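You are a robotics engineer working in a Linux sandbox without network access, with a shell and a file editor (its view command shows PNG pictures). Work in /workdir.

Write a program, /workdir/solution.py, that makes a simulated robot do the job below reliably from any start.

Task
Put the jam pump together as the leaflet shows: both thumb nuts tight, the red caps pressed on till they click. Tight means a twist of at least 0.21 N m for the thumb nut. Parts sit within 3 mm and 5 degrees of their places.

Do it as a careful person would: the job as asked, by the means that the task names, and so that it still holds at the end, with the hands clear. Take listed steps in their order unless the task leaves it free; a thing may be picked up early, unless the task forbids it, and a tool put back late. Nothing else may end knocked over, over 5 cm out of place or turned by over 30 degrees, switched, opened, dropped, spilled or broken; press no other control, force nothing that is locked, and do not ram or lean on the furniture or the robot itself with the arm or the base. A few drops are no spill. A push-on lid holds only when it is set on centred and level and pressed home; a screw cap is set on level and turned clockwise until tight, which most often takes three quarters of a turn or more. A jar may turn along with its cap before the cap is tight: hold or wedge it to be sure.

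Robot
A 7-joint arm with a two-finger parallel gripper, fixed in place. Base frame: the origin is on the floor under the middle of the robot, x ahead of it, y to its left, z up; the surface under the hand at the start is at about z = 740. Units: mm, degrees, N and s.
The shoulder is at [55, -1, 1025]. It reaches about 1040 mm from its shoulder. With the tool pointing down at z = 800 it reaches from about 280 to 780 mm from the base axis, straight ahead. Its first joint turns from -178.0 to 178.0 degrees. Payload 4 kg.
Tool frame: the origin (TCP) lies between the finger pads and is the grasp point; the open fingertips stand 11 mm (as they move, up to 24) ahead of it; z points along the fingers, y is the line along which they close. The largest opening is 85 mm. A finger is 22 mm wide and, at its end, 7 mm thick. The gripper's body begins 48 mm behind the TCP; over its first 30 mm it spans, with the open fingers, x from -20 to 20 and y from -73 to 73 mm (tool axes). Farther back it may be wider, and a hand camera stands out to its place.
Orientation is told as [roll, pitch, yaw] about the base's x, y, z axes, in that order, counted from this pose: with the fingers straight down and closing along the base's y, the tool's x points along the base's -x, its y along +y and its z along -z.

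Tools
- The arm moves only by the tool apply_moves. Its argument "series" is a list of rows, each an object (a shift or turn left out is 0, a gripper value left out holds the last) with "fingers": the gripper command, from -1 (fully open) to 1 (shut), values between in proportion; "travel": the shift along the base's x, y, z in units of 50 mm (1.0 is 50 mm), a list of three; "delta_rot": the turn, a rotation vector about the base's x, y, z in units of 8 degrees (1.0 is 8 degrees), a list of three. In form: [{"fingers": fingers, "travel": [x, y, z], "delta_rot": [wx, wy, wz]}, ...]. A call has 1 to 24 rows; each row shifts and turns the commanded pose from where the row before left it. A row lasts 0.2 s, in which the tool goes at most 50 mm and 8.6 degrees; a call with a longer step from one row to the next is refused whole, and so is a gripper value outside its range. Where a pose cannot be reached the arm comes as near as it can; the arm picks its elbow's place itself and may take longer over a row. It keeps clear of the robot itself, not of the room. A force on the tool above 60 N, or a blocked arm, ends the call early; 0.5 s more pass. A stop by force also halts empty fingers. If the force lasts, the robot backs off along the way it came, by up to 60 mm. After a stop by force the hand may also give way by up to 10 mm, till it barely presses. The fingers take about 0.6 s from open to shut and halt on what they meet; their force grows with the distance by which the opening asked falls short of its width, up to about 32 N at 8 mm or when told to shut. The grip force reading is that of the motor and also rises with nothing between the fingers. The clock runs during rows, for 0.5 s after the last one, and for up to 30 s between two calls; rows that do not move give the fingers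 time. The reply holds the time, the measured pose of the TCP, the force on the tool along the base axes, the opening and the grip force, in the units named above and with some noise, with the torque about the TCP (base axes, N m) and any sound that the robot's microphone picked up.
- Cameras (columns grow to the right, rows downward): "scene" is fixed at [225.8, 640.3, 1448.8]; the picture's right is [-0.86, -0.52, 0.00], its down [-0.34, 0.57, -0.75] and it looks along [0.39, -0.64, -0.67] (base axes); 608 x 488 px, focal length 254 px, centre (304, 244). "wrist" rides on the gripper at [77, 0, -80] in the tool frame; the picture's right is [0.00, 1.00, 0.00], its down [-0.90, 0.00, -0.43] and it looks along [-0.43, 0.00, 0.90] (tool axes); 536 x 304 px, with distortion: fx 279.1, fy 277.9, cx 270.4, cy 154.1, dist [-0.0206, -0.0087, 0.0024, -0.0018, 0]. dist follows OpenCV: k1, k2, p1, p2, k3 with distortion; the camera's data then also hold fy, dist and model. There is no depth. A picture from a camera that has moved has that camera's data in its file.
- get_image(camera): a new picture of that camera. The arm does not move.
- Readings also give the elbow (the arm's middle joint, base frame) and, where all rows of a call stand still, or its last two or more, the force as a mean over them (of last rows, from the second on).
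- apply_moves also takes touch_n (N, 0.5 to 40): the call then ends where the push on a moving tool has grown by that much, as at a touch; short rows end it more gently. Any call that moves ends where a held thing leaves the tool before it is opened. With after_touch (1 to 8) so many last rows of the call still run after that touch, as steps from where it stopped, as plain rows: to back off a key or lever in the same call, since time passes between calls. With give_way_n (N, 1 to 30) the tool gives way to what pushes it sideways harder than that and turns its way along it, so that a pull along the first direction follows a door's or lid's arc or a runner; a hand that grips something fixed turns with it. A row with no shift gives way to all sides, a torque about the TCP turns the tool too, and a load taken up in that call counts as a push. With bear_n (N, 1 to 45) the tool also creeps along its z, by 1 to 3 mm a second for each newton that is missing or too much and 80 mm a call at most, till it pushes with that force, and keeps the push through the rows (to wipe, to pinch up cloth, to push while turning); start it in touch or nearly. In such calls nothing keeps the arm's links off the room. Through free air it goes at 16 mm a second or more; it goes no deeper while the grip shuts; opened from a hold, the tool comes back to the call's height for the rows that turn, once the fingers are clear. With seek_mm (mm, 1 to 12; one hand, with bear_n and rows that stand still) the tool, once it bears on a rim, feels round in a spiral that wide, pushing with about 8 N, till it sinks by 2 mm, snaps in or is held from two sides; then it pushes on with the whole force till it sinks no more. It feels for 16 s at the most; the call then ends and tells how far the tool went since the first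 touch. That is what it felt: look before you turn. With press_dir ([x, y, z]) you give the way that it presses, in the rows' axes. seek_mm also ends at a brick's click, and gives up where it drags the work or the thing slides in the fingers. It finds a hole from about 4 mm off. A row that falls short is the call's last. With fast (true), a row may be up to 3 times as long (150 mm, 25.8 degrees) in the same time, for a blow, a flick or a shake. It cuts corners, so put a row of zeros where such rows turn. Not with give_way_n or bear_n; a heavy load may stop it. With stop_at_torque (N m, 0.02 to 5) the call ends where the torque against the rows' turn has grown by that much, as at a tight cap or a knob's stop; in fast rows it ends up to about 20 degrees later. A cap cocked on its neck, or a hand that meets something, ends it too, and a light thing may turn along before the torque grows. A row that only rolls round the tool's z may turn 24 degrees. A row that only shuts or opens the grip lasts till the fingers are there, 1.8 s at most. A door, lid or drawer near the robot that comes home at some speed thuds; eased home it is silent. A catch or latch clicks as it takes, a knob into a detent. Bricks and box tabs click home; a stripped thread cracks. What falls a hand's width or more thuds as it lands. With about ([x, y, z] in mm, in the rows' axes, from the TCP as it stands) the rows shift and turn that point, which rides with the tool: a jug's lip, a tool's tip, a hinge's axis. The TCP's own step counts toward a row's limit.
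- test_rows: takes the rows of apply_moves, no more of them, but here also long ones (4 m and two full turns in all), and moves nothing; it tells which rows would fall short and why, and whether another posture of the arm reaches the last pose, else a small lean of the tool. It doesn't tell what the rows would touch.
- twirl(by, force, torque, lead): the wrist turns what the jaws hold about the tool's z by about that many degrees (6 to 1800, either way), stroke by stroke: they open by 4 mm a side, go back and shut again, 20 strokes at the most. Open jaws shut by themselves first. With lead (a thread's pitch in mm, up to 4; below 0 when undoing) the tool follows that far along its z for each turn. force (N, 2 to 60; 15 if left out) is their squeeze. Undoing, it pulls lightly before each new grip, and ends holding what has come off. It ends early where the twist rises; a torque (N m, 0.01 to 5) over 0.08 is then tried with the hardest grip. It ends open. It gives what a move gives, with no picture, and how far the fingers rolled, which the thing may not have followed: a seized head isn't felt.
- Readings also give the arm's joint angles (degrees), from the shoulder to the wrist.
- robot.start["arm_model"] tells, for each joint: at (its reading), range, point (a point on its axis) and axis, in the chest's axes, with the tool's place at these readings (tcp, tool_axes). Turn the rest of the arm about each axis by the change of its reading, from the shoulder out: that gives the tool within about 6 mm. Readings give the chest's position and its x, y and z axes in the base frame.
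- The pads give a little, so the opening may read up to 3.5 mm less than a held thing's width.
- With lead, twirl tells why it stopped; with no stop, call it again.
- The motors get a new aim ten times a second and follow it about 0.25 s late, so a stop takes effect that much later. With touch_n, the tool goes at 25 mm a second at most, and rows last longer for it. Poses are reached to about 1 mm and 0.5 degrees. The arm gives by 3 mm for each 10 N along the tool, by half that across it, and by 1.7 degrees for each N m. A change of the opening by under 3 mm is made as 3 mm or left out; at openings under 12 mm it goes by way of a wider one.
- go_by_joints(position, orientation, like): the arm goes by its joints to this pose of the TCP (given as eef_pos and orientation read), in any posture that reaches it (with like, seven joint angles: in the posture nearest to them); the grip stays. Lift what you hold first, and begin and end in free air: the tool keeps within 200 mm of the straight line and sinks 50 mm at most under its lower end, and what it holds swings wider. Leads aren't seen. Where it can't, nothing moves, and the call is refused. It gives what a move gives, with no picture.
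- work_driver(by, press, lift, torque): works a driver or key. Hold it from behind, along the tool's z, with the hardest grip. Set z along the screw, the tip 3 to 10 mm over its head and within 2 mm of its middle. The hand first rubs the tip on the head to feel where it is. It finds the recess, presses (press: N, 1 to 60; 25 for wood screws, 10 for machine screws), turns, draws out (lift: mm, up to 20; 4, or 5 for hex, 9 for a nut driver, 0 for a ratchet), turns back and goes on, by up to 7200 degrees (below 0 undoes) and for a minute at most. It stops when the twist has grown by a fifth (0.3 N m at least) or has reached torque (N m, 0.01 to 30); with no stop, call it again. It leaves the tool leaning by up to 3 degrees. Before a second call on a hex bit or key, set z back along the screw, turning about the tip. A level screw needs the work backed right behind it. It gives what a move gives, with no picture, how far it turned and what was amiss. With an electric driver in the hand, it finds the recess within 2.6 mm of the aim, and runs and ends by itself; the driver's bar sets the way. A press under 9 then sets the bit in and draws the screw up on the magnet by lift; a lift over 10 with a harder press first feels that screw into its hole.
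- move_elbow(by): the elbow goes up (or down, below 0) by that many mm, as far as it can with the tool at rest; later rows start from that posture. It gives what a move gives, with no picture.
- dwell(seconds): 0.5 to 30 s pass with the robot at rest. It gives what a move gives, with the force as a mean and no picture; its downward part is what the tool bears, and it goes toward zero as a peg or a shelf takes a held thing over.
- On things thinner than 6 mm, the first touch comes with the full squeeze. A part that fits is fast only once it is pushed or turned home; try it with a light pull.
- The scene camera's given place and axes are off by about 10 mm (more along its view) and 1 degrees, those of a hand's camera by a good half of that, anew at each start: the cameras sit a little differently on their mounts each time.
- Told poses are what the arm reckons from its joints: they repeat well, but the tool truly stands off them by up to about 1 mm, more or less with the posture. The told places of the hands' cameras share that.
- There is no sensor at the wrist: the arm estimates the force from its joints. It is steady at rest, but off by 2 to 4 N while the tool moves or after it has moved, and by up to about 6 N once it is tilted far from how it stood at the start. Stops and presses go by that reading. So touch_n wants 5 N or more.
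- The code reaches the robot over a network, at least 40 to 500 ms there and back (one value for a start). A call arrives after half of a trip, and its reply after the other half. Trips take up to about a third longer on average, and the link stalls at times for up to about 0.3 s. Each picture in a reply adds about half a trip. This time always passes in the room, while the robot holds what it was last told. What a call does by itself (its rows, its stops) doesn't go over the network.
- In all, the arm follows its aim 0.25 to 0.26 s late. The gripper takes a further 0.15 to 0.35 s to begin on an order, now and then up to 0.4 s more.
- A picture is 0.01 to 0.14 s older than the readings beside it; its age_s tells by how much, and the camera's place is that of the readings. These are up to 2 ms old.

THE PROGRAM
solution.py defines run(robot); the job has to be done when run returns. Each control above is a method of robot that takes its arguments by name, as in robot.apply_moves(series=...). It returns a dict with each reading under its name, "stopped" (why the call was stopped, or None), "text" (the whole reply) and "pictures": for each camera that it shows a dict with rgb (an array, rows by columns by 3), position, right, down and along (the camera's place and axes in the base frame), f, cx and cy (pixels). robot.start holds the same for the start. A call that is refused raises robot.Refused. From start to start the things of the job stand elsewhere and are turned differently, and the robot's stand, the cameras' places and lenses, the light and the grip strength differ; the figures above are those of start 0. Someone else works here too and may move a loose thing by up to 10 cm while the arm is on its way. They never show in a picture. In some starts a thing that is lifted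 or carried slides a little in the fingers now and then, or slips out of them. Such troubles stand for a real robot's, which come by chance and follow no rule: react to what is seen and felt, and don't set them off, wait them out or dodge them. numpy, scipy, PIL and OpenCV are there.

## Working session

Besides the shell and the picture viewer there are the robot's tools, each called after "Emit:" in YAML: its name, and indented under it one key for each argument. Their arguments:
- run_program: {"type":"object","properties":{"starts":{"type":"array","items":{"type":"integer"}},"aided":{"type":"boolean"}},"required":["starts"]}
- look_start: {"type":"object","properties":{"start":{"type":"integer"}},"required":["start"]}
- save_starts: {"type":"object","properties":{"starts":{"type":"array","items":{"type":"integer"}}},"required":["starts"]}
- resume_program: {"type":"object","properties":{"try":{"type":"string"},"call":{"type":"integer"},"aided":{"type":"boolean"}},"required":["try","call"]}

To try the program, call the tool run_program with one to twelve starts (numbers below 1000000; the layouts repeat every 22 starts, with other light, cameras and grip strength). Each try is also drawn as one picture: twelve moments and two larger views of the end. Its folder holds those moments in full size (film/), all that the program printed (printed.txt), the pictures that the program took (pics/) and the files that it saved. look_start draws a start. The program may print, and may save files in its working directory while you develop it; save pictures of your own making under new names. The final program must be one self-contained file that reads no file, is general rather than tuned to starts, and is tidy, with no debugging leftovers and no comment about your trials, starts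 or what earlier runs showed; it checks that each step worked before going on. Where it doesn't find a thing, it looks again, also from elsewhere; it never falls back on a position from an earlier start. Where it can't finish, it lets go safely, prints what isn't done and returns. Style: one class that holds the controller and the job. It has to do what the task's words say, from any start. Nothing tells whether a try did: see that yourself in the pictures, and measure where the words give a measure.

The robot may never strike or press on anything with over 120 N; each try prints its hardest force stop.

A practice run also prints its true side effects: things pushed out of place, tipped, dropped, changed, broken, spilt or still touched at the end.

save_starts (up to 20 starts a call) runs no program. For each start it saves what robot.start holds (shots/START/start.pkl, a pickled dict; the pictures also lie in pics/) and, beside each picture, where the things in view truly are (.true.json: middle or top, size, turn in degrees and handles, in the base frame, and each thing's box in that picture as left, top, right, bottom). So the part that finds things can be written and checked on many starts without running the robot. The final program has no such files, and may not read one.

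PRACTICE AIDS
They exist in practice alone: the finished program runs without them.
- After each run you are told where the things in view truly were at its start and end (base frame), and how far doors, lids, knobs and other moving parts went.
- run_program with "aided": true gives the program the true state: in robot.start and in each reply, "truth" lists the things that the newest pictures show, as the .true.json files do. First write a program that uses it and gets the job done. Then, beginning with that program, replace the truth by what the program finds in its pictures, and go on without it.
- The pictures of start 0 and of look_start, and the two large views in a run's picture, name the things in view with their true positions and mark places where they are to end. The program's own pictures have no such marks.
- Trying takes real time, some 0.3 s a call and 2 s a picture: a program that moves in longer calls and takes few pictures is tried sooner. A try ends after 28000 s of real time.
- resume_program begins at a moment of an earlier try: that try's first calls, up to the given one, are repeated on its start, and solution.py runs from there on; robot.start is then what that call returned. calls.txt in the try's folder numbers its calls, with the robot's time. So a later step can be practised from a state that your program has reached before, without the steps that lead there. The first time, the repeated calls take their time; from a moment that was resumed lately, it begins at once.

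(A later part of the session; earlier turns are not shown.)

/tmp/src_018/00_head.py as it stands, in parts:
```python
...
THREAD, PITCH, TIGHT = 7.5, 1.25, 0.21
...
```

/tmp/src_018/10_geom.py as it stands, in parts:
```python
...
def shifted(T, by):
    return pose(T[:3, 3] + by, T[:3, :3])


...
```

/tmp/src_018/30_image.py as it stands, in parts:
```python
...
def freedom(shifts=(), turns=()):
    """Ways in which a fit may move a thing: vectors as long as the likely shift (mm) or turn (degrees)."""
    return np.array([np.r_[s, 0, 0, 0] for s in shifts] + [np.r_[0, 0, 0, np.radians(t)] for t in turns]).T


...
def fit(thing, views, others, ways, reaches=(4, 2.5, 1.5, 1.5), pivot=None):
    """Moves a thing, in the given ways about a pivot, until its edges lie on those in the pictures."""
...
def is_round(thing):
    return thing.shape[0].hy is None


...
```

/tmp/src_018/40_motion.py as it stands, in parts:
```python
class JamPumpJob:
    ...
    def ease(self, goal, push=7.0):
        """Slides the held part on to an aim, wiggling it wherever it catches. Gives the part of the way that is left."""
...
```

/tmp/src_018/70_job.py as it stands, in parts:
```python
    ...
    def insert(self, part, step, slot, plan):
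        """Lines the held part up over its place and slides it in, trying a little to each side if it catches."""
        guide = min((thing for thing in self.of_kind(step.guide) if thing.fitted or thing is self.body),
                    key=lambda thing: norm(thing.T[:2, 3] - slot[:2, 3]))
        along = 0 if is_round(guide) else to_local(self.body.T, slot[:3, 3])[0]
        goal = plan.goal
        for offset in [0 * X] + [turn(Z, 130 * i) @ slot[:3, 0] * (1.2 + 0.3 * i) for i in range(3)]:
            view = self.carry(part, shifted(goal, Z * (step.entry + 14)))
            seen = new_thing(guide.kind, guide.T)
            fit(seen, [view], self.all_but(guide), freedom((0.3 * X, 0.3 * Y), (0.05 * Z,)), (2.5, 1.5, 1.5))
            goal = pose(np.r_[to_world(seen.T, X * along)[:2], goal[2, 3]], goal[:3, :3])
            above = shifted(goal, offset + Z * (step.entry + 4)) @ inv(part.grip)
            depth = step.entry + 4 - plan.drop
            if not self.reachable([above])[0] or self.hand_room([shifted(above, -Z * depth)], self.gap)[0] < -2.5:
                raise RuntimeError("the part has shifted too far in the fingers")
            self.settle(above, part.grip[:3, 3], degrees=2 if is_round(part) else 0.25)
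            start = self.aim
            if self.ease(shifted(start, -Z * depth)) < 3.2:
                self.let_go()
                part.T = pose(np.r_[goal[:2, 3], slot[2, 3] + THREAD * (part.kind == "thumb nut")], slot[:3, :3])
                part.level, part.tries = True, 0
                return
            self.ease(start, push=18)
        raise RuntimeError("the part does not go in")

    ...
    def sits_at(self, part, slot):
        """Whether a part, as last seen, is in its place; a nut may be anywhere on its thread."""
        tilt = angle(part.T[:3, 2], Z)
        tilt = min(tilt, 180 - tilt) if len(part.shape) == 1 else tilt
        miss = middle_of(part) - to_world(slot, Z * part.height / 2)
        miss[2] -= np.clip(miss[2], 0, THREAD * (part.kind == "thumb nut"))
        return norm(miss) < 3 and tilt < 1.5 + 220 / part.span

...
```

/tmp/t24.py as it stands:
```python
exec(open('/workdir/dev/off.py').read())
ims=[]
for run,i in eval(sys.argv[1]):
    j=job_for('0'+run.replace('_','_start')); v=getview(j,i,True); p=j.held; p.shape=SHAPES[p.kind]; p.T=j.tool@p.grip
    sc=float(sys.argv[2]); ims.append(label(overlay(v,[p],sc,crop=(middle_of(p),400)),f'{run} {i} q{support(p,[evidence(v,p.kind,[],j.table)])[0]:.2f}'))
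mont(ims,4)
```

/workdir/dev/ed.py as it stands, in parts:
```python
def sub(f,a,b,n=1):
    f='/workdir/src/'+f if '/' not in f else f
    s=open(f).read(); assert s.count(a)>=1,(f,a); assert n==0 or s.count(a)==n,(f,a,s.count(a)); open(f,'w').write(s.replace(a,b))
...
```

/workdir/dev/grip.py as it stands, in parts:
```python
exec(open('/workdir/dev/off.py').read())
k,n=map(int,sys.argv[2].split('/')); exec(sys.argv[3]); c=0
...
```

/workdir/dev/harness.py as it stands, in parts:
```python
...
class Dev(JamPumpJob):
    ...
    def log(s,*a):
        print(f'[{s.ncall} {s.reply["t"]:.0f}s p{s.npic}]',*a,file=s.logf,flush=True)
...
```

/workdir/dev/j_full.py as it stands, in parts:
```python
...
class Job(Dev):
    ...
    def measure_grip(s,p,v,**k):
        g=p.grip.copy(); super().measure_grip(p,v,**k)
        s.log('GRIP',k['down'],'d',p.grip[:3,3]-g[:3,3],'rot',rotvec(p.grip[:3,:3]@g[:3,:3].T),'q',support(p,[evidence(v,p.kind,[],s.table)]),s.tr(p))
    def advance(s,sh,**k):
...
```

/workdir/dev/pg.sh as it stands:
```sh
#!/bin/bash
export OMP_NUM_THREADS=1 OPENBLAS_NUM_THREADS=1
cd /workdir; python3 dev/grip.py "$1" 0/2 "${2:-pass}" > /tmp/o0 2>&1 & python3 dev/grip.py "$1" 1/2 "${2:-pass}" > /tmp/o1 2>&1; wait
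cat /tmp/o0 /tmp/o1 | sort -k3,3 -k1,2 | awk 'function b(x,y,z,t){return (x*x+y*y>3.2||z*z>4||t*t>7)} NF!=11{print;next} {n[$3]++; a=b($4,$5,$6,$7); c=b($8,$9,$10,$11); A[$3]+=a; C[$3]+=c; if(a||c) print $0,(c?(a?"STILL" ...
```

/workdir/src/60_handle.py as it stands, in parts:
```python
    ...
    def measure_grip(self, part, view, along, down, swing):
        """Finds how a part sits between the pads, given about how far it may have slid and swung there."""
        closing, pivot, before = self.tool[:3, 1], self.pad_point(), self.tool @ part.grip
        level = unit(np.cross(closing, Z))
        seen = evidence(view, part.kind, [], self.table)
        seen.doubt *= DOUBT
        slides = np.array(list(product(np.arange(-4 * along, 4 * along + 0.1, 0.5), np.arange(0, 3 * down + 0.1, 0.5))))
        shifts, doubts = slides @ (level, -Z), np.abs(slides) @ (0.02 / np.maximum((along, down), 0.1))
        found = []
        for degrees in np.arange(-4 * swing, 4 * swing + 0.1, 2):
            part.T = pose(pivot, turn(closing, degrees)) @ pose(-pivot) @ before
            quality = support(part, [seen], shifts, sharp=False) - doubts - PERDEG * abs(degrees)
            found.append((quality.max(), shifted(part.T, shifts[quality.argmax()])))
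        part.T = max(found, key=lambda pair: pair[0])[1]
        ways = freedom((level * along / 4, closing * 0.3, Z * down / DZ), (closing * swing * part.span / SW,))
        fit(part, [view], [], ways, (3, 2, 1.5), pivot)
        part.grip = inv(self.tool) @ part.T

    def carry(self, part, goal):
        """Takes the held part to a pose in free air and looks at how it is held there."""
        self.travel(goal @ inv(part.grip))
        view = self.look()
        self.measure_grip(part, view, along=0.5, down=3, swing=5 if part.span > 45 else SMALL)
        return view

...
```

```bash
cd /workdir; sed -i 's/seen.doubt \*= DOUBT/seen.doubt = DOUBT * (seen.doubt - 0.25)/' src/60_handle.py; for d in 1 3 6; do dev/pg.sh "rod|check|thumb|yoke|seat" "DOUBT=$d;PERDEG=.01;DZ=6;SW=500;SMALL=0" | awk 'NF!=12 || ($10-$6)^2>4'; done
```

```text
13_3 27 check 0.4 -0.0 4.4 0.2 0.4 0.1 0.4 0.2 fixed
18_29 39 check 0.4 1.1 3.6 -0.8 0.3 1.1 -0.6 -0.8 fixed
18_41 27 check -0.8 0.7 2.8 -3.8 -0.8 0.6 0.4 -3.8 STILL
18_41 34 check 0.6 -0.3 3.3 0.2 0.6 -0.4 0.9 0.2 fixed
14_10 128 rodc 1.2 -0.3 -2.7 -0.7 1.2 -0.3 -8.8 -0.7 STILL
16_18 151 rodc -3.6 0.8 -0.6 -88.9 -4.1 1.0 -3.2 -88.9 STILL
18_29 132 rodc 0.4 1.2 0.8 -3.9 1.4 0.1 -7.4 -3.9 STILL
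yoke 13/2->2; check 60/8->5; seat 59/6->2; thumb 17/0->2; rodc 60/18->20; 
13_3 27 check 0.4 -0.0 4.4 0.2 0.4 0.1 0.4 0.2 fixed
18_29 39 check 0.4 1.1 3.6 -0.8 0.3 1.1 -0.6 -0.8 fixed
18_41 27 check -0.8 0.7 2.8 -3.8 -0.8 0.6 0.4 -3.8 STILL
16_18 151 rodc -3.6 0.8 -0.6 -88.9 -4.6 1.1 -3.6 -88.9 STILL
18_29 132 rodc 0.4 1.2 0.8 -3.9 1.2 0.4 -7.6 -3.9 STILL
18_67 141 rodc -0.0 -0.3 -1.5 0.0 -0.4 -0.0 -3.8 0.0 WORSE
18_5 102 thumb -0.3 0.6 -0.5 -0.8 -1.8 0.6 -2.6 -0.8 WORSE
yoke 13/2->2; check 60/8->8; seat 59/6->2; thumb 17/0->3; rodc 60/18->25; 
13_3 27 check 0.4 -0.0 4.4 0.2 0.4 0.1 0.4 0.2 fixed
14_0 27 check 1.1 0.1 0.1 0.1 -0.6 -0.9 -2.3 0.1 WORSE
18_29 39 check 0.4 1.1 3.6 -0.8 0.3 1.1 -0.6 -0.8 fixed
18_33 20 check 1.3 0.3 0.2 0.2 -0.6 -0.1 -2.6 0.2 WORSE
18_39 27 check 0.5 -0.3 -0.3 0.1 -0.5 1.5 -2.6 0.1 WORSE
18_41 27 check -0.8 0.7 2.8 -3.8 -0.8 0.6 0.4 -3.8 STILL
13_7 13 rodc -0.4 -0.8 -0.3 0.0 -0.3 -0.9 -5.8 0.0 WORSE
16_18 136 rodc -0.1 0.5 -1.1 0.1 0.1 2.5 -3.3 0.1 WORSE
16_18 151 rodc -3.6 0.8 -0.6 -88.9 -4.6 1.1 -3.6 -88.9 STILL
17_18 46 rodc 0.7 1.8 -3.0 -0.1 1.6 3.6 -8.3 -0.1 STILL
17_2 37 rodc -0.4 -1.3 -2.9 0.0 -1.1 -2.1 -5.5 0.0 STILL
17_7 46 rodc -0.2 0.7 -1.0 0.3 -1.3 1.7 -6.0 0.3 WORSE
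18_10 128 rodc 0.5 0.2 -0.4 0.1 1.9 1.7 -3.8 0.1 WORSE
18_10 135 rodc 1.3 -0.4 -0.6 0.2 0.3 0.6 -5.2 0.2 WORSE
18_29 132 rodc 0.4 1.2 0.8 -3.9 1.2 0.4 -7.6 -3.9 STILL
18_5 151 rodc 0.2 -0.1 -1.5 0.1 0.1 -0.1 -4.4 0.1 WORSE
18_67 141 rodc -0.0 -0.3 -1.5 0.0 -0.4 -0.0 -3.8 0.0 WORSE
16_2 103 thumb -0.8 0.1 -1.9 -1.8 -2.2 1.5 -4.5 -1.8 WORSE
18_5 102 thumb -0.3 0.6 -0.5 -0.8 -1.8 0.6 -2.6 -0.8 WORSE
yoke 13/2->1; check 60/8->16; seat 59/6->2; thumb 17/0->6; rodc 60/18->36; 
```

```bash
cd /workdir; cat > /tmp/e.py <<'E'
import sys; sys.path.insert(0,'/workdir/dev')
from ed import *
sub('60_handle.py','seen.doubt = DOUBT * (seen.doubt - 0.25)','seen.doubt -= seen.doubt.min()')
sub('60_handle.py','PERDEG','0.01'); sub('60_handle.py','/ DZ','/ 6'); sub('60_handle.py','/ SW','/ 500')
sub('60_handle.py','along=0.5, down=3, swing=5 if part.span > 45 else SMALL)','along=0.5, down=min(part.span / 14, 3), swing=5 * (part.span > 45))')
sub('/workdir/dev/j_full.py',"s.log('GRIP',k['down'],","s.log('GRIP',3*(k['down']>0),")
E
python3 /tmp/e.py; dev/pg.sh . | awk 'NF!=12 || ($10-$6)^2>9'; for r in 018_start10 018_start29 018_start33; do dev/ev.sh $r "." 170 | grep -A7 -E "ATTEMPT (clamp|yoke)" | grep -v "SEEN\|ATT\|--"; done
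```

```text
13_3 27 check 0.4 -0.0 4.4 0.2 0.4 0.1 0.4 0.2 fixed
18_29 39 check 0.4 1.1 3.6 -0.8 0.3 1.1 -0.6 -0.8 fixed
13_7 84 pisto 0.4 -0.1 -0.4 0.3 0.2 0.2 -4.3 2.1 WORSE
18_29 82 pisto -0.2 0.4 5.7 0.1 -0.3 0.7 1.9 0.4 fixed
18_33 63 pisto 0.1 -0.1 3.4 -1.9 0.3 0.1 0.3 -0.2 fixed
18_33 64 pisto 0.7 0.2 4.4 -1.7 0.6 0.1 1.1 -0.2 fixed
18_33 65 pisto 0.6 1.2 4.7 -2.0 0.5 1.1 1.3 -0.3 fixed
14_10 128 rodc 1.2 -0.3 -2.7 -0.7 1.2 -0.9 -7.9 -0.7 STILL
18_29 132 rodc 0.4 1.2 0.8 -3.9 2.0 -0.3 -3.4 -3.9 STILL
yoke 13/2->2; cylin 65/14->11; check 60/8->5; seat 59/6->2; thumb 17/0->2; pisto 65/15->12; rodc 60/18->20; clamp 22/7->4; 
[258 455s p81] INSPECT True clamp p [456.54 -631.36 758.86] ax0.0 h40.4 q0.55L ERR [1.54 -0.36 -0.14] tilt 0 yaw -139.0
[258 455s p81] PLAN clamp plate 0s cost 3.9 grip [-0. 0. 18.24] pitch 0 drop 1 span 49 q [-58. 74. -0. 28. -1. 73. -81.]
[264 467s p83] GRIP 0 d [0.29 0.06 0. ] rot [-0. -0. 0.] q [0.12] ERR [0.56 0.15 -0.1 ] tilt 0 yaw -139.0
[267 472s p84] GRIP 3 d [-0.02 -0.01 -0.36] rot [-0. -0.28 0. ] q [0.09] ERR [1.15 -0.49 0.7 ] tilt 6 yaw -135.0
[273 484s p84] WIGGLE 1.4 at 147.7 sank 1.8
[279 493s p86] CHECK clamp p [336.69 -477.67 860.86] ax0.0 h-134.9 q0.45L [0.1 0.19 0. ] ERR [0.69 0.33 -0.14] tilt 0 yaw -135.0
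[549 993s p112] INSPECT True yoke ba [-8.56 -718.23 745.09] ax0.5 h71.6 q0.59f ERR [1.44 -1.23 -0.91] tilt 0 yaw -108.0
[549 993s p112] PLAN yoke bar 0s cost 4.4 grip [-0. 0. 28.43] pitch 0 drop 1 span 24 q [-96. 76. -0. 22. -0. 81. -13.]
[556 1005s p114] GRIP 0 d [-0.44 0.01 0. ] rot [0. -0.91 -0. ] q [0.09] ERR [1.43 0.11 -0.92] tilt 0 yaw -108.0
[559 1011s p115] GRIP 3 d [0.27 -0.06 -1.03] rot [-0. 0.13 -0. ] q [0.16] ERR [0.72 -0.16 -0.09] tilt 1 yaw -135.0
[567 1022s p117] CHECK yoke ba [337.05 -477.41 895.86] ax0.0 h-134.8 q0.31L [-0.34 0.27 0. ] ERR [1.05 0.59 -0.14] tilt 0 yaw -135.0
[287 487s p87] INSPECT True clamp p [626.29 -453.33 759.46] ax0.0 h48.7 q0.41L ERR [0.29 0.67 0.46] tilt 0 yaw -131.0
[287 487s p87] PLAN clamp plate 0s cost 2.4 grip [-0. 0. 18.24] pitch 0 drop 1 span 48 q [-39. 73. -0. 30. 0. 74. 87.]
[295 499s p89] GRIP 0 d [-0.21 0. -0. ] rot [-0. -0. -0.] q [0.09] ERR [-0.34 -0.45 0.46] tilt 0 yaw -131.0
[298 505s p90] GRIP 3 d [0.11 0.06 -0.69] rot [-0. -0.24 -0. ] q [0.12] ERR [-0.6 -0.19 0.73] tilt 4 yaw -135.0
[304 517s p90] WIGGLE 1.4 at 124.5 sank 0.0
[306 523s p90] WIGGLE 1.9 at 123.7 sank 0.6
[534 936s p116] INSPECT True yoke ba [163.49 -377.3 746.46] ax0.0 h55.7 q0.57L ERR [0.49 0.7 0.46] tilt 0 yaw -125.0
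[534 936s p116] PLAN yoke bar 0s cost 2.9 grip [-0. 0. 26.93] pitch 0 drop 1 span 24 q [-75. 37. -0. 117. -0. 26. -50.]
[540 945s p118] GRIP 0 d [-0.28 0.06 -0. ] rot [0. -0. 0.] q [0.08] ERR [0.93 0.76 0.46] tilt 0 yaw -125.0
[543 951s p119] GRIP 3 d [-0.1 0.02 -0.15] rot [-0. -0.62 -0. ] q [0.13] ERR [0.83 1.42 1.01] tilt 0 yaw -135.0
[553 962s p121] CHECK yoke ba [477.03 -334.69 896.46] ax0.0 h-135.0 q0.24L [0.04 -0.01 0. ] ERR [0.03 1.31 0.46] tilt 0 yaw -135.0
[302 554s p90] INSPECT True clamp p [540.47 -539.89 758.96] ax0.0 h45.0 q0.45L ERR [0.47 0.11 -0.04] tilt 0 yaw -135.0
[302 554s p90] PLAN clamp plate 0s cost 2.0 grip [-0. 0. 18.24] pitch 0 drop 1 span 48 q [-48. 77. -0. 19. -0. 83. -87.]
[309 567s p92] GRIP 0 d [0.06 -0.05 0. ] rot [-0. -0. 0.] q [0.21] ERR [0.44 0.05 -0.04] tilt 0 yaw -135.0
[312 573s p93] GRIP 3 d [-0.01 -0.03 -0.02] rot [-0. -0.28 -0. ] q [0.19] ERR [0.65 0.01 0.18] tilt 0 yaw -135.0
[322 587s p95] CHECK clamp p [406.4 -406.06 860.96] ax0.0 h-135.0 q0.32L [0.05 -0.16 0. ] ERR [0.4 -0.06 -0.04] tilt 0 yaw -135.0
[542 1016s p118] INSPECT True yoke ba [201.45 -514.81 748.96] ax13.1 h-146.9 q0.26f ERR [0.45 0.19 -0.04] tilt 17 yaw 33.0
[542 1016s p118] PLAN yoke bar 0s cost 4.3 grip [-0. 0. 26.93] pitch 0 drop 1 span 24 q [-77. 44. -0. 100. -8. 27. -64.]
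[549 1027s p120] GRIP 0 d [-0.13 0.42 -0. ] rot [-0. -0.21 0. ] q [0.08] ERR [0.13 0.86 -0.17] tilt 16 yaw 33.0
[552 1033s p121] GRIP 3 d [-0.06 -0.01 0.1 ] rot [0. -0.29 -0. ] q [0.07] ERR [-0.01 0.59 -0.32] tilt 6 yaw 45.0
[559 1043s p123] CHECK yoke ba [406.67 -405.91 895.96] ax0.0 h-135.2 q0.21L [-0.25 -0.08 0. ] ERR [-0.33 0.09 -0.04] tilt 0 yaw 45.0
```

```bash
cd /workdir; cat > /tmp/e.py <<'E'
import sys; sys.path.insert(0,'/workdir/dev')
from ed import *
sub('60_handle.py','''        ways = freedom((level * along / 4, closing * 0.3, Z * down / 6), (closing * swing * part.span / 500,))
        fit(part, [view], [], ways, (3, 2, 1.5), pivot)''','''        turns = closing * swing * part.span / 500, level * swing * (0 if is_round(part) else ROLL)
        fit(part, [view], [], freedom((level * along / 4, closing * 0.3, Z * down / 6), turns), REACH, pivot)''')
E
python3 /tmp/e.py; for v in "ROLL=0.2;REACH=(3,2,1.5)" "ROLL=0.6;REACH=(4,3,3,2,1.5)"; do dev/pg.sh "seat|clamp|yoke" "$v" | paste - -; done;  python3 /tmp/t24.py "[('18_10',83),('18_29',89),('18_33',120),('18_33',92)]" 1.4
```

```text
13_3 83 clamp 0.3 -0.2 2.8 -0.9 0.3 -0.2 0.2 -0.2 fixed	13_7 91 clamp -0.1 0.6 0.6 -2.9 -0.2 0.5 0.4 -1.8 fixed
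14_10 93 clamp 0.1 0.1 0.2 -5.7 0.2 0.1 0.4 -4.2 STILL	16_21 95 clamp -0.2 0.0 0.6 -3.0 -0.2 -0.4 0.7 0.3 fixed
18_10 83 clamp 1.1 -0.5 0.3 -6.0 1.2 -0.6 0.7 -3.8 STILL	18_29 89 clamp -0.7 -0.2 0.0 -3.6 -0.6 -0.2 0.7 -3.0 STILL
18_29 90 clamp -0.5 0.1 1.1 -4.4 -0.3 0.3 1.3 0.4 fixed	16_4 20 seat 0.1 0.3 -0.2 -3.7 0.1 0.0 -0.1 0.1 fixed
16_4 21 seat 0.2 0.8 -0.1 -2.9 0.1 0.8 0.2 0.3 fixed	16_4 48 seat -0.1 0.2 -0.4 -2.8 -0.1 0.3 0.2 -1.4 fixed
16_4 49 seat -0.5 -0.1 -0.2 -3.0 -0.6 -0.1 -0.3 -0.9 fixed	16_4 50 seat 0.3 -0.0 -0.5 -2.9 0.3 -0.1 -0.4 -1.5 fixed
17_4 26 seat -0.1 0.0 -0.6 -2.9 -0.1 0.1 -0.3 -0.3 fixed	18_33 120 yoke -0.0 0.6 -0.2 -6.0 0.0 0.5 -0.4 -5.2 STILL
18_67 120 yoke -0.4 -0.6 -2.4 -1.8 -0.5 -0.5 -2.3 -1.5 STILL	yoke 13/2->2; seat 59/6->0; clamp 22/7->3; 
13_3 83 clamp 0.3 -0.2 2.8 -0.9 0.3 -0.2 0.2 -0.0 fixed	13_7 91 clamp -0.1 0.6 0.6 -2.9 -0.1 0.6 0.5 -0.8 fixed
14_10 93 clamp 0.1 0.1 0.2 -5.7 0.1 -0.0 0.4 -2.2 fixed	16_21 95 clamp -0.2 0.0 0.6 -3.0 -0.1 -0.5 0.6 0.6 fixed
18_10 83 clamp 1.1 -0.5 0.3 -6.0 1.2 -0.6 0.8 -2.1 fixed	18_29 89 clamp -0.7 -0.2 0.0 -3.6 -0.6 -0.2 0.7 -2.2 fixed
18_29 90 clamp -0.5 0.1 1.1 -4.4 -0.3 0.3 1.3 0.4 fixed	16_4 20 seat 0.1 0.3 -0.2 -3.7 0.1 0.0 -0.1 0.1 fixed
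16_4 21 seat 0.2 0.8 -0.1 -2.9 0.1 0.7 0.2 0.3 fixed	16_4 48 seat -0.1 0.2 -0.4 -2.8 -0.1 0.3 0.2 -1.1 fixed
16_4 49 seat -0.5 -0.1 -0.2 -3.0 -0.6 -0.1 -0.3 -0.2 fixed	16_4 50 seat 0.3 -0.0 -0.5 -2.9 0.3 -0.1 -0.5 -0.8 fixed
17_4 26 seat -0.1 0.0 -0.6 -2.9 -0.1 0.1 -0.2 -0.2 fixed	16_18 129 yoke 0.5 -0.0 0.1 0.1 0.8 0.2 -0.5 3.0 WORSE
18_33 120 yoke -0.0 0.6 -0.2 -6.0 0.3 0.3 -0.2 -0.5 fixed	18_67 120 yoke -0.4 -0.6 -2.4 -1.8 -0.6 -0.5 -2.3 -1.5 STILL
yoke 13/2->2; seat 59/6->0; clamp 22/7->0; 	
```

View /tmp/a.png

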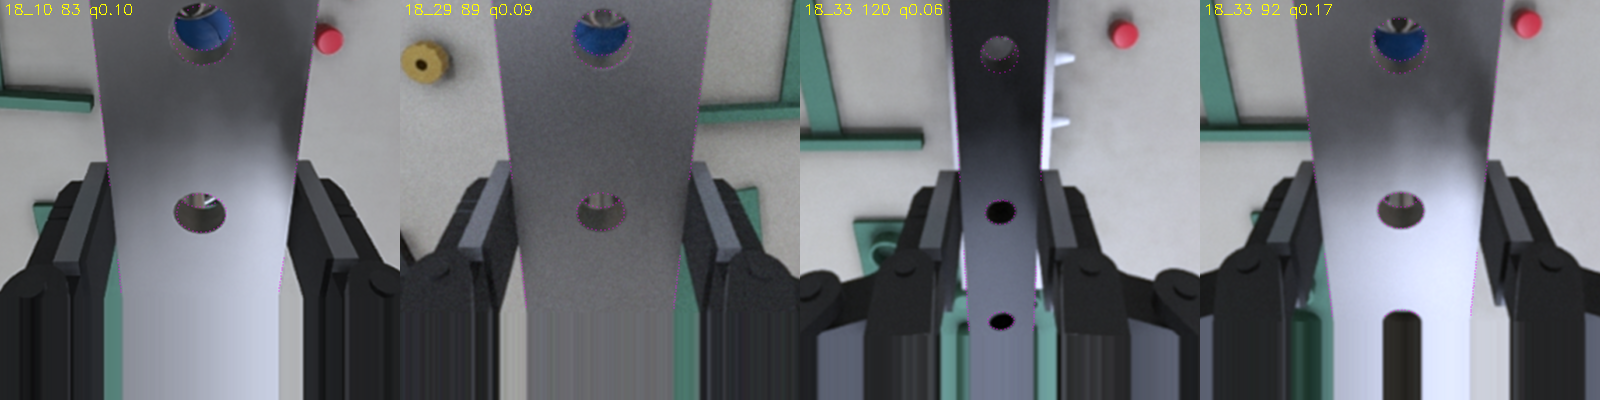

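```bash
cd /workdir; cat > /tmp/e.py <<'E'
import sys; sys.path.insert(0,'/workdir/dev')
from ed import *
sub('60_handle.py','ROLL','0.6'); sub('60_handle.py','REACH','(4, 3, 3, 2, 1.5)')
sub('70_job.py','if self.ease(shifted(start, -Z * depth)) < 3.2:','if self.ease(shifted(start, -Z * depth)) < 2.5 + depth / 7:')
sub('70_job.py','''        """Whether a part, as last seen, is in its place; a nut may be anywhere on its thread."""''','''        """Whether a part, as last seen, is in its place; nuts and caps may still have some way down to go."""''')
sub('70_job.py','''THREAD * (part.kind == "thumb nut"))
        return''','''{"thumb nut": THREAD, "rod cap": 2.5}.get(part.kind, 0))
        return''')
E
python3 /tmp/e.py; dev/pg.sh . | awk 'NF!=12'; grep -oh "'heard': [^}]*" runs/018_*/log.txt | sed 's/at [0-9.]* s//g' | cut -c1-70| sort | uniq -c | sort -nr | head; dev/build.sh j_full
```

```text
yoke 13/2->2; cylin 65/14->10; check 60/8->5; seat 59/6->0; thumb 17/0->2; pisto 65/15->12; rodc 60/18->19; clamp 22/7->0; 
     20 'heard': 'snap'
      3 'heard': 'snap', 'stopped in row 8': "TOUCH"
      1 'heard': 'snap', 'stopped in row 7': "TOUCH"
1802 solution.py
```

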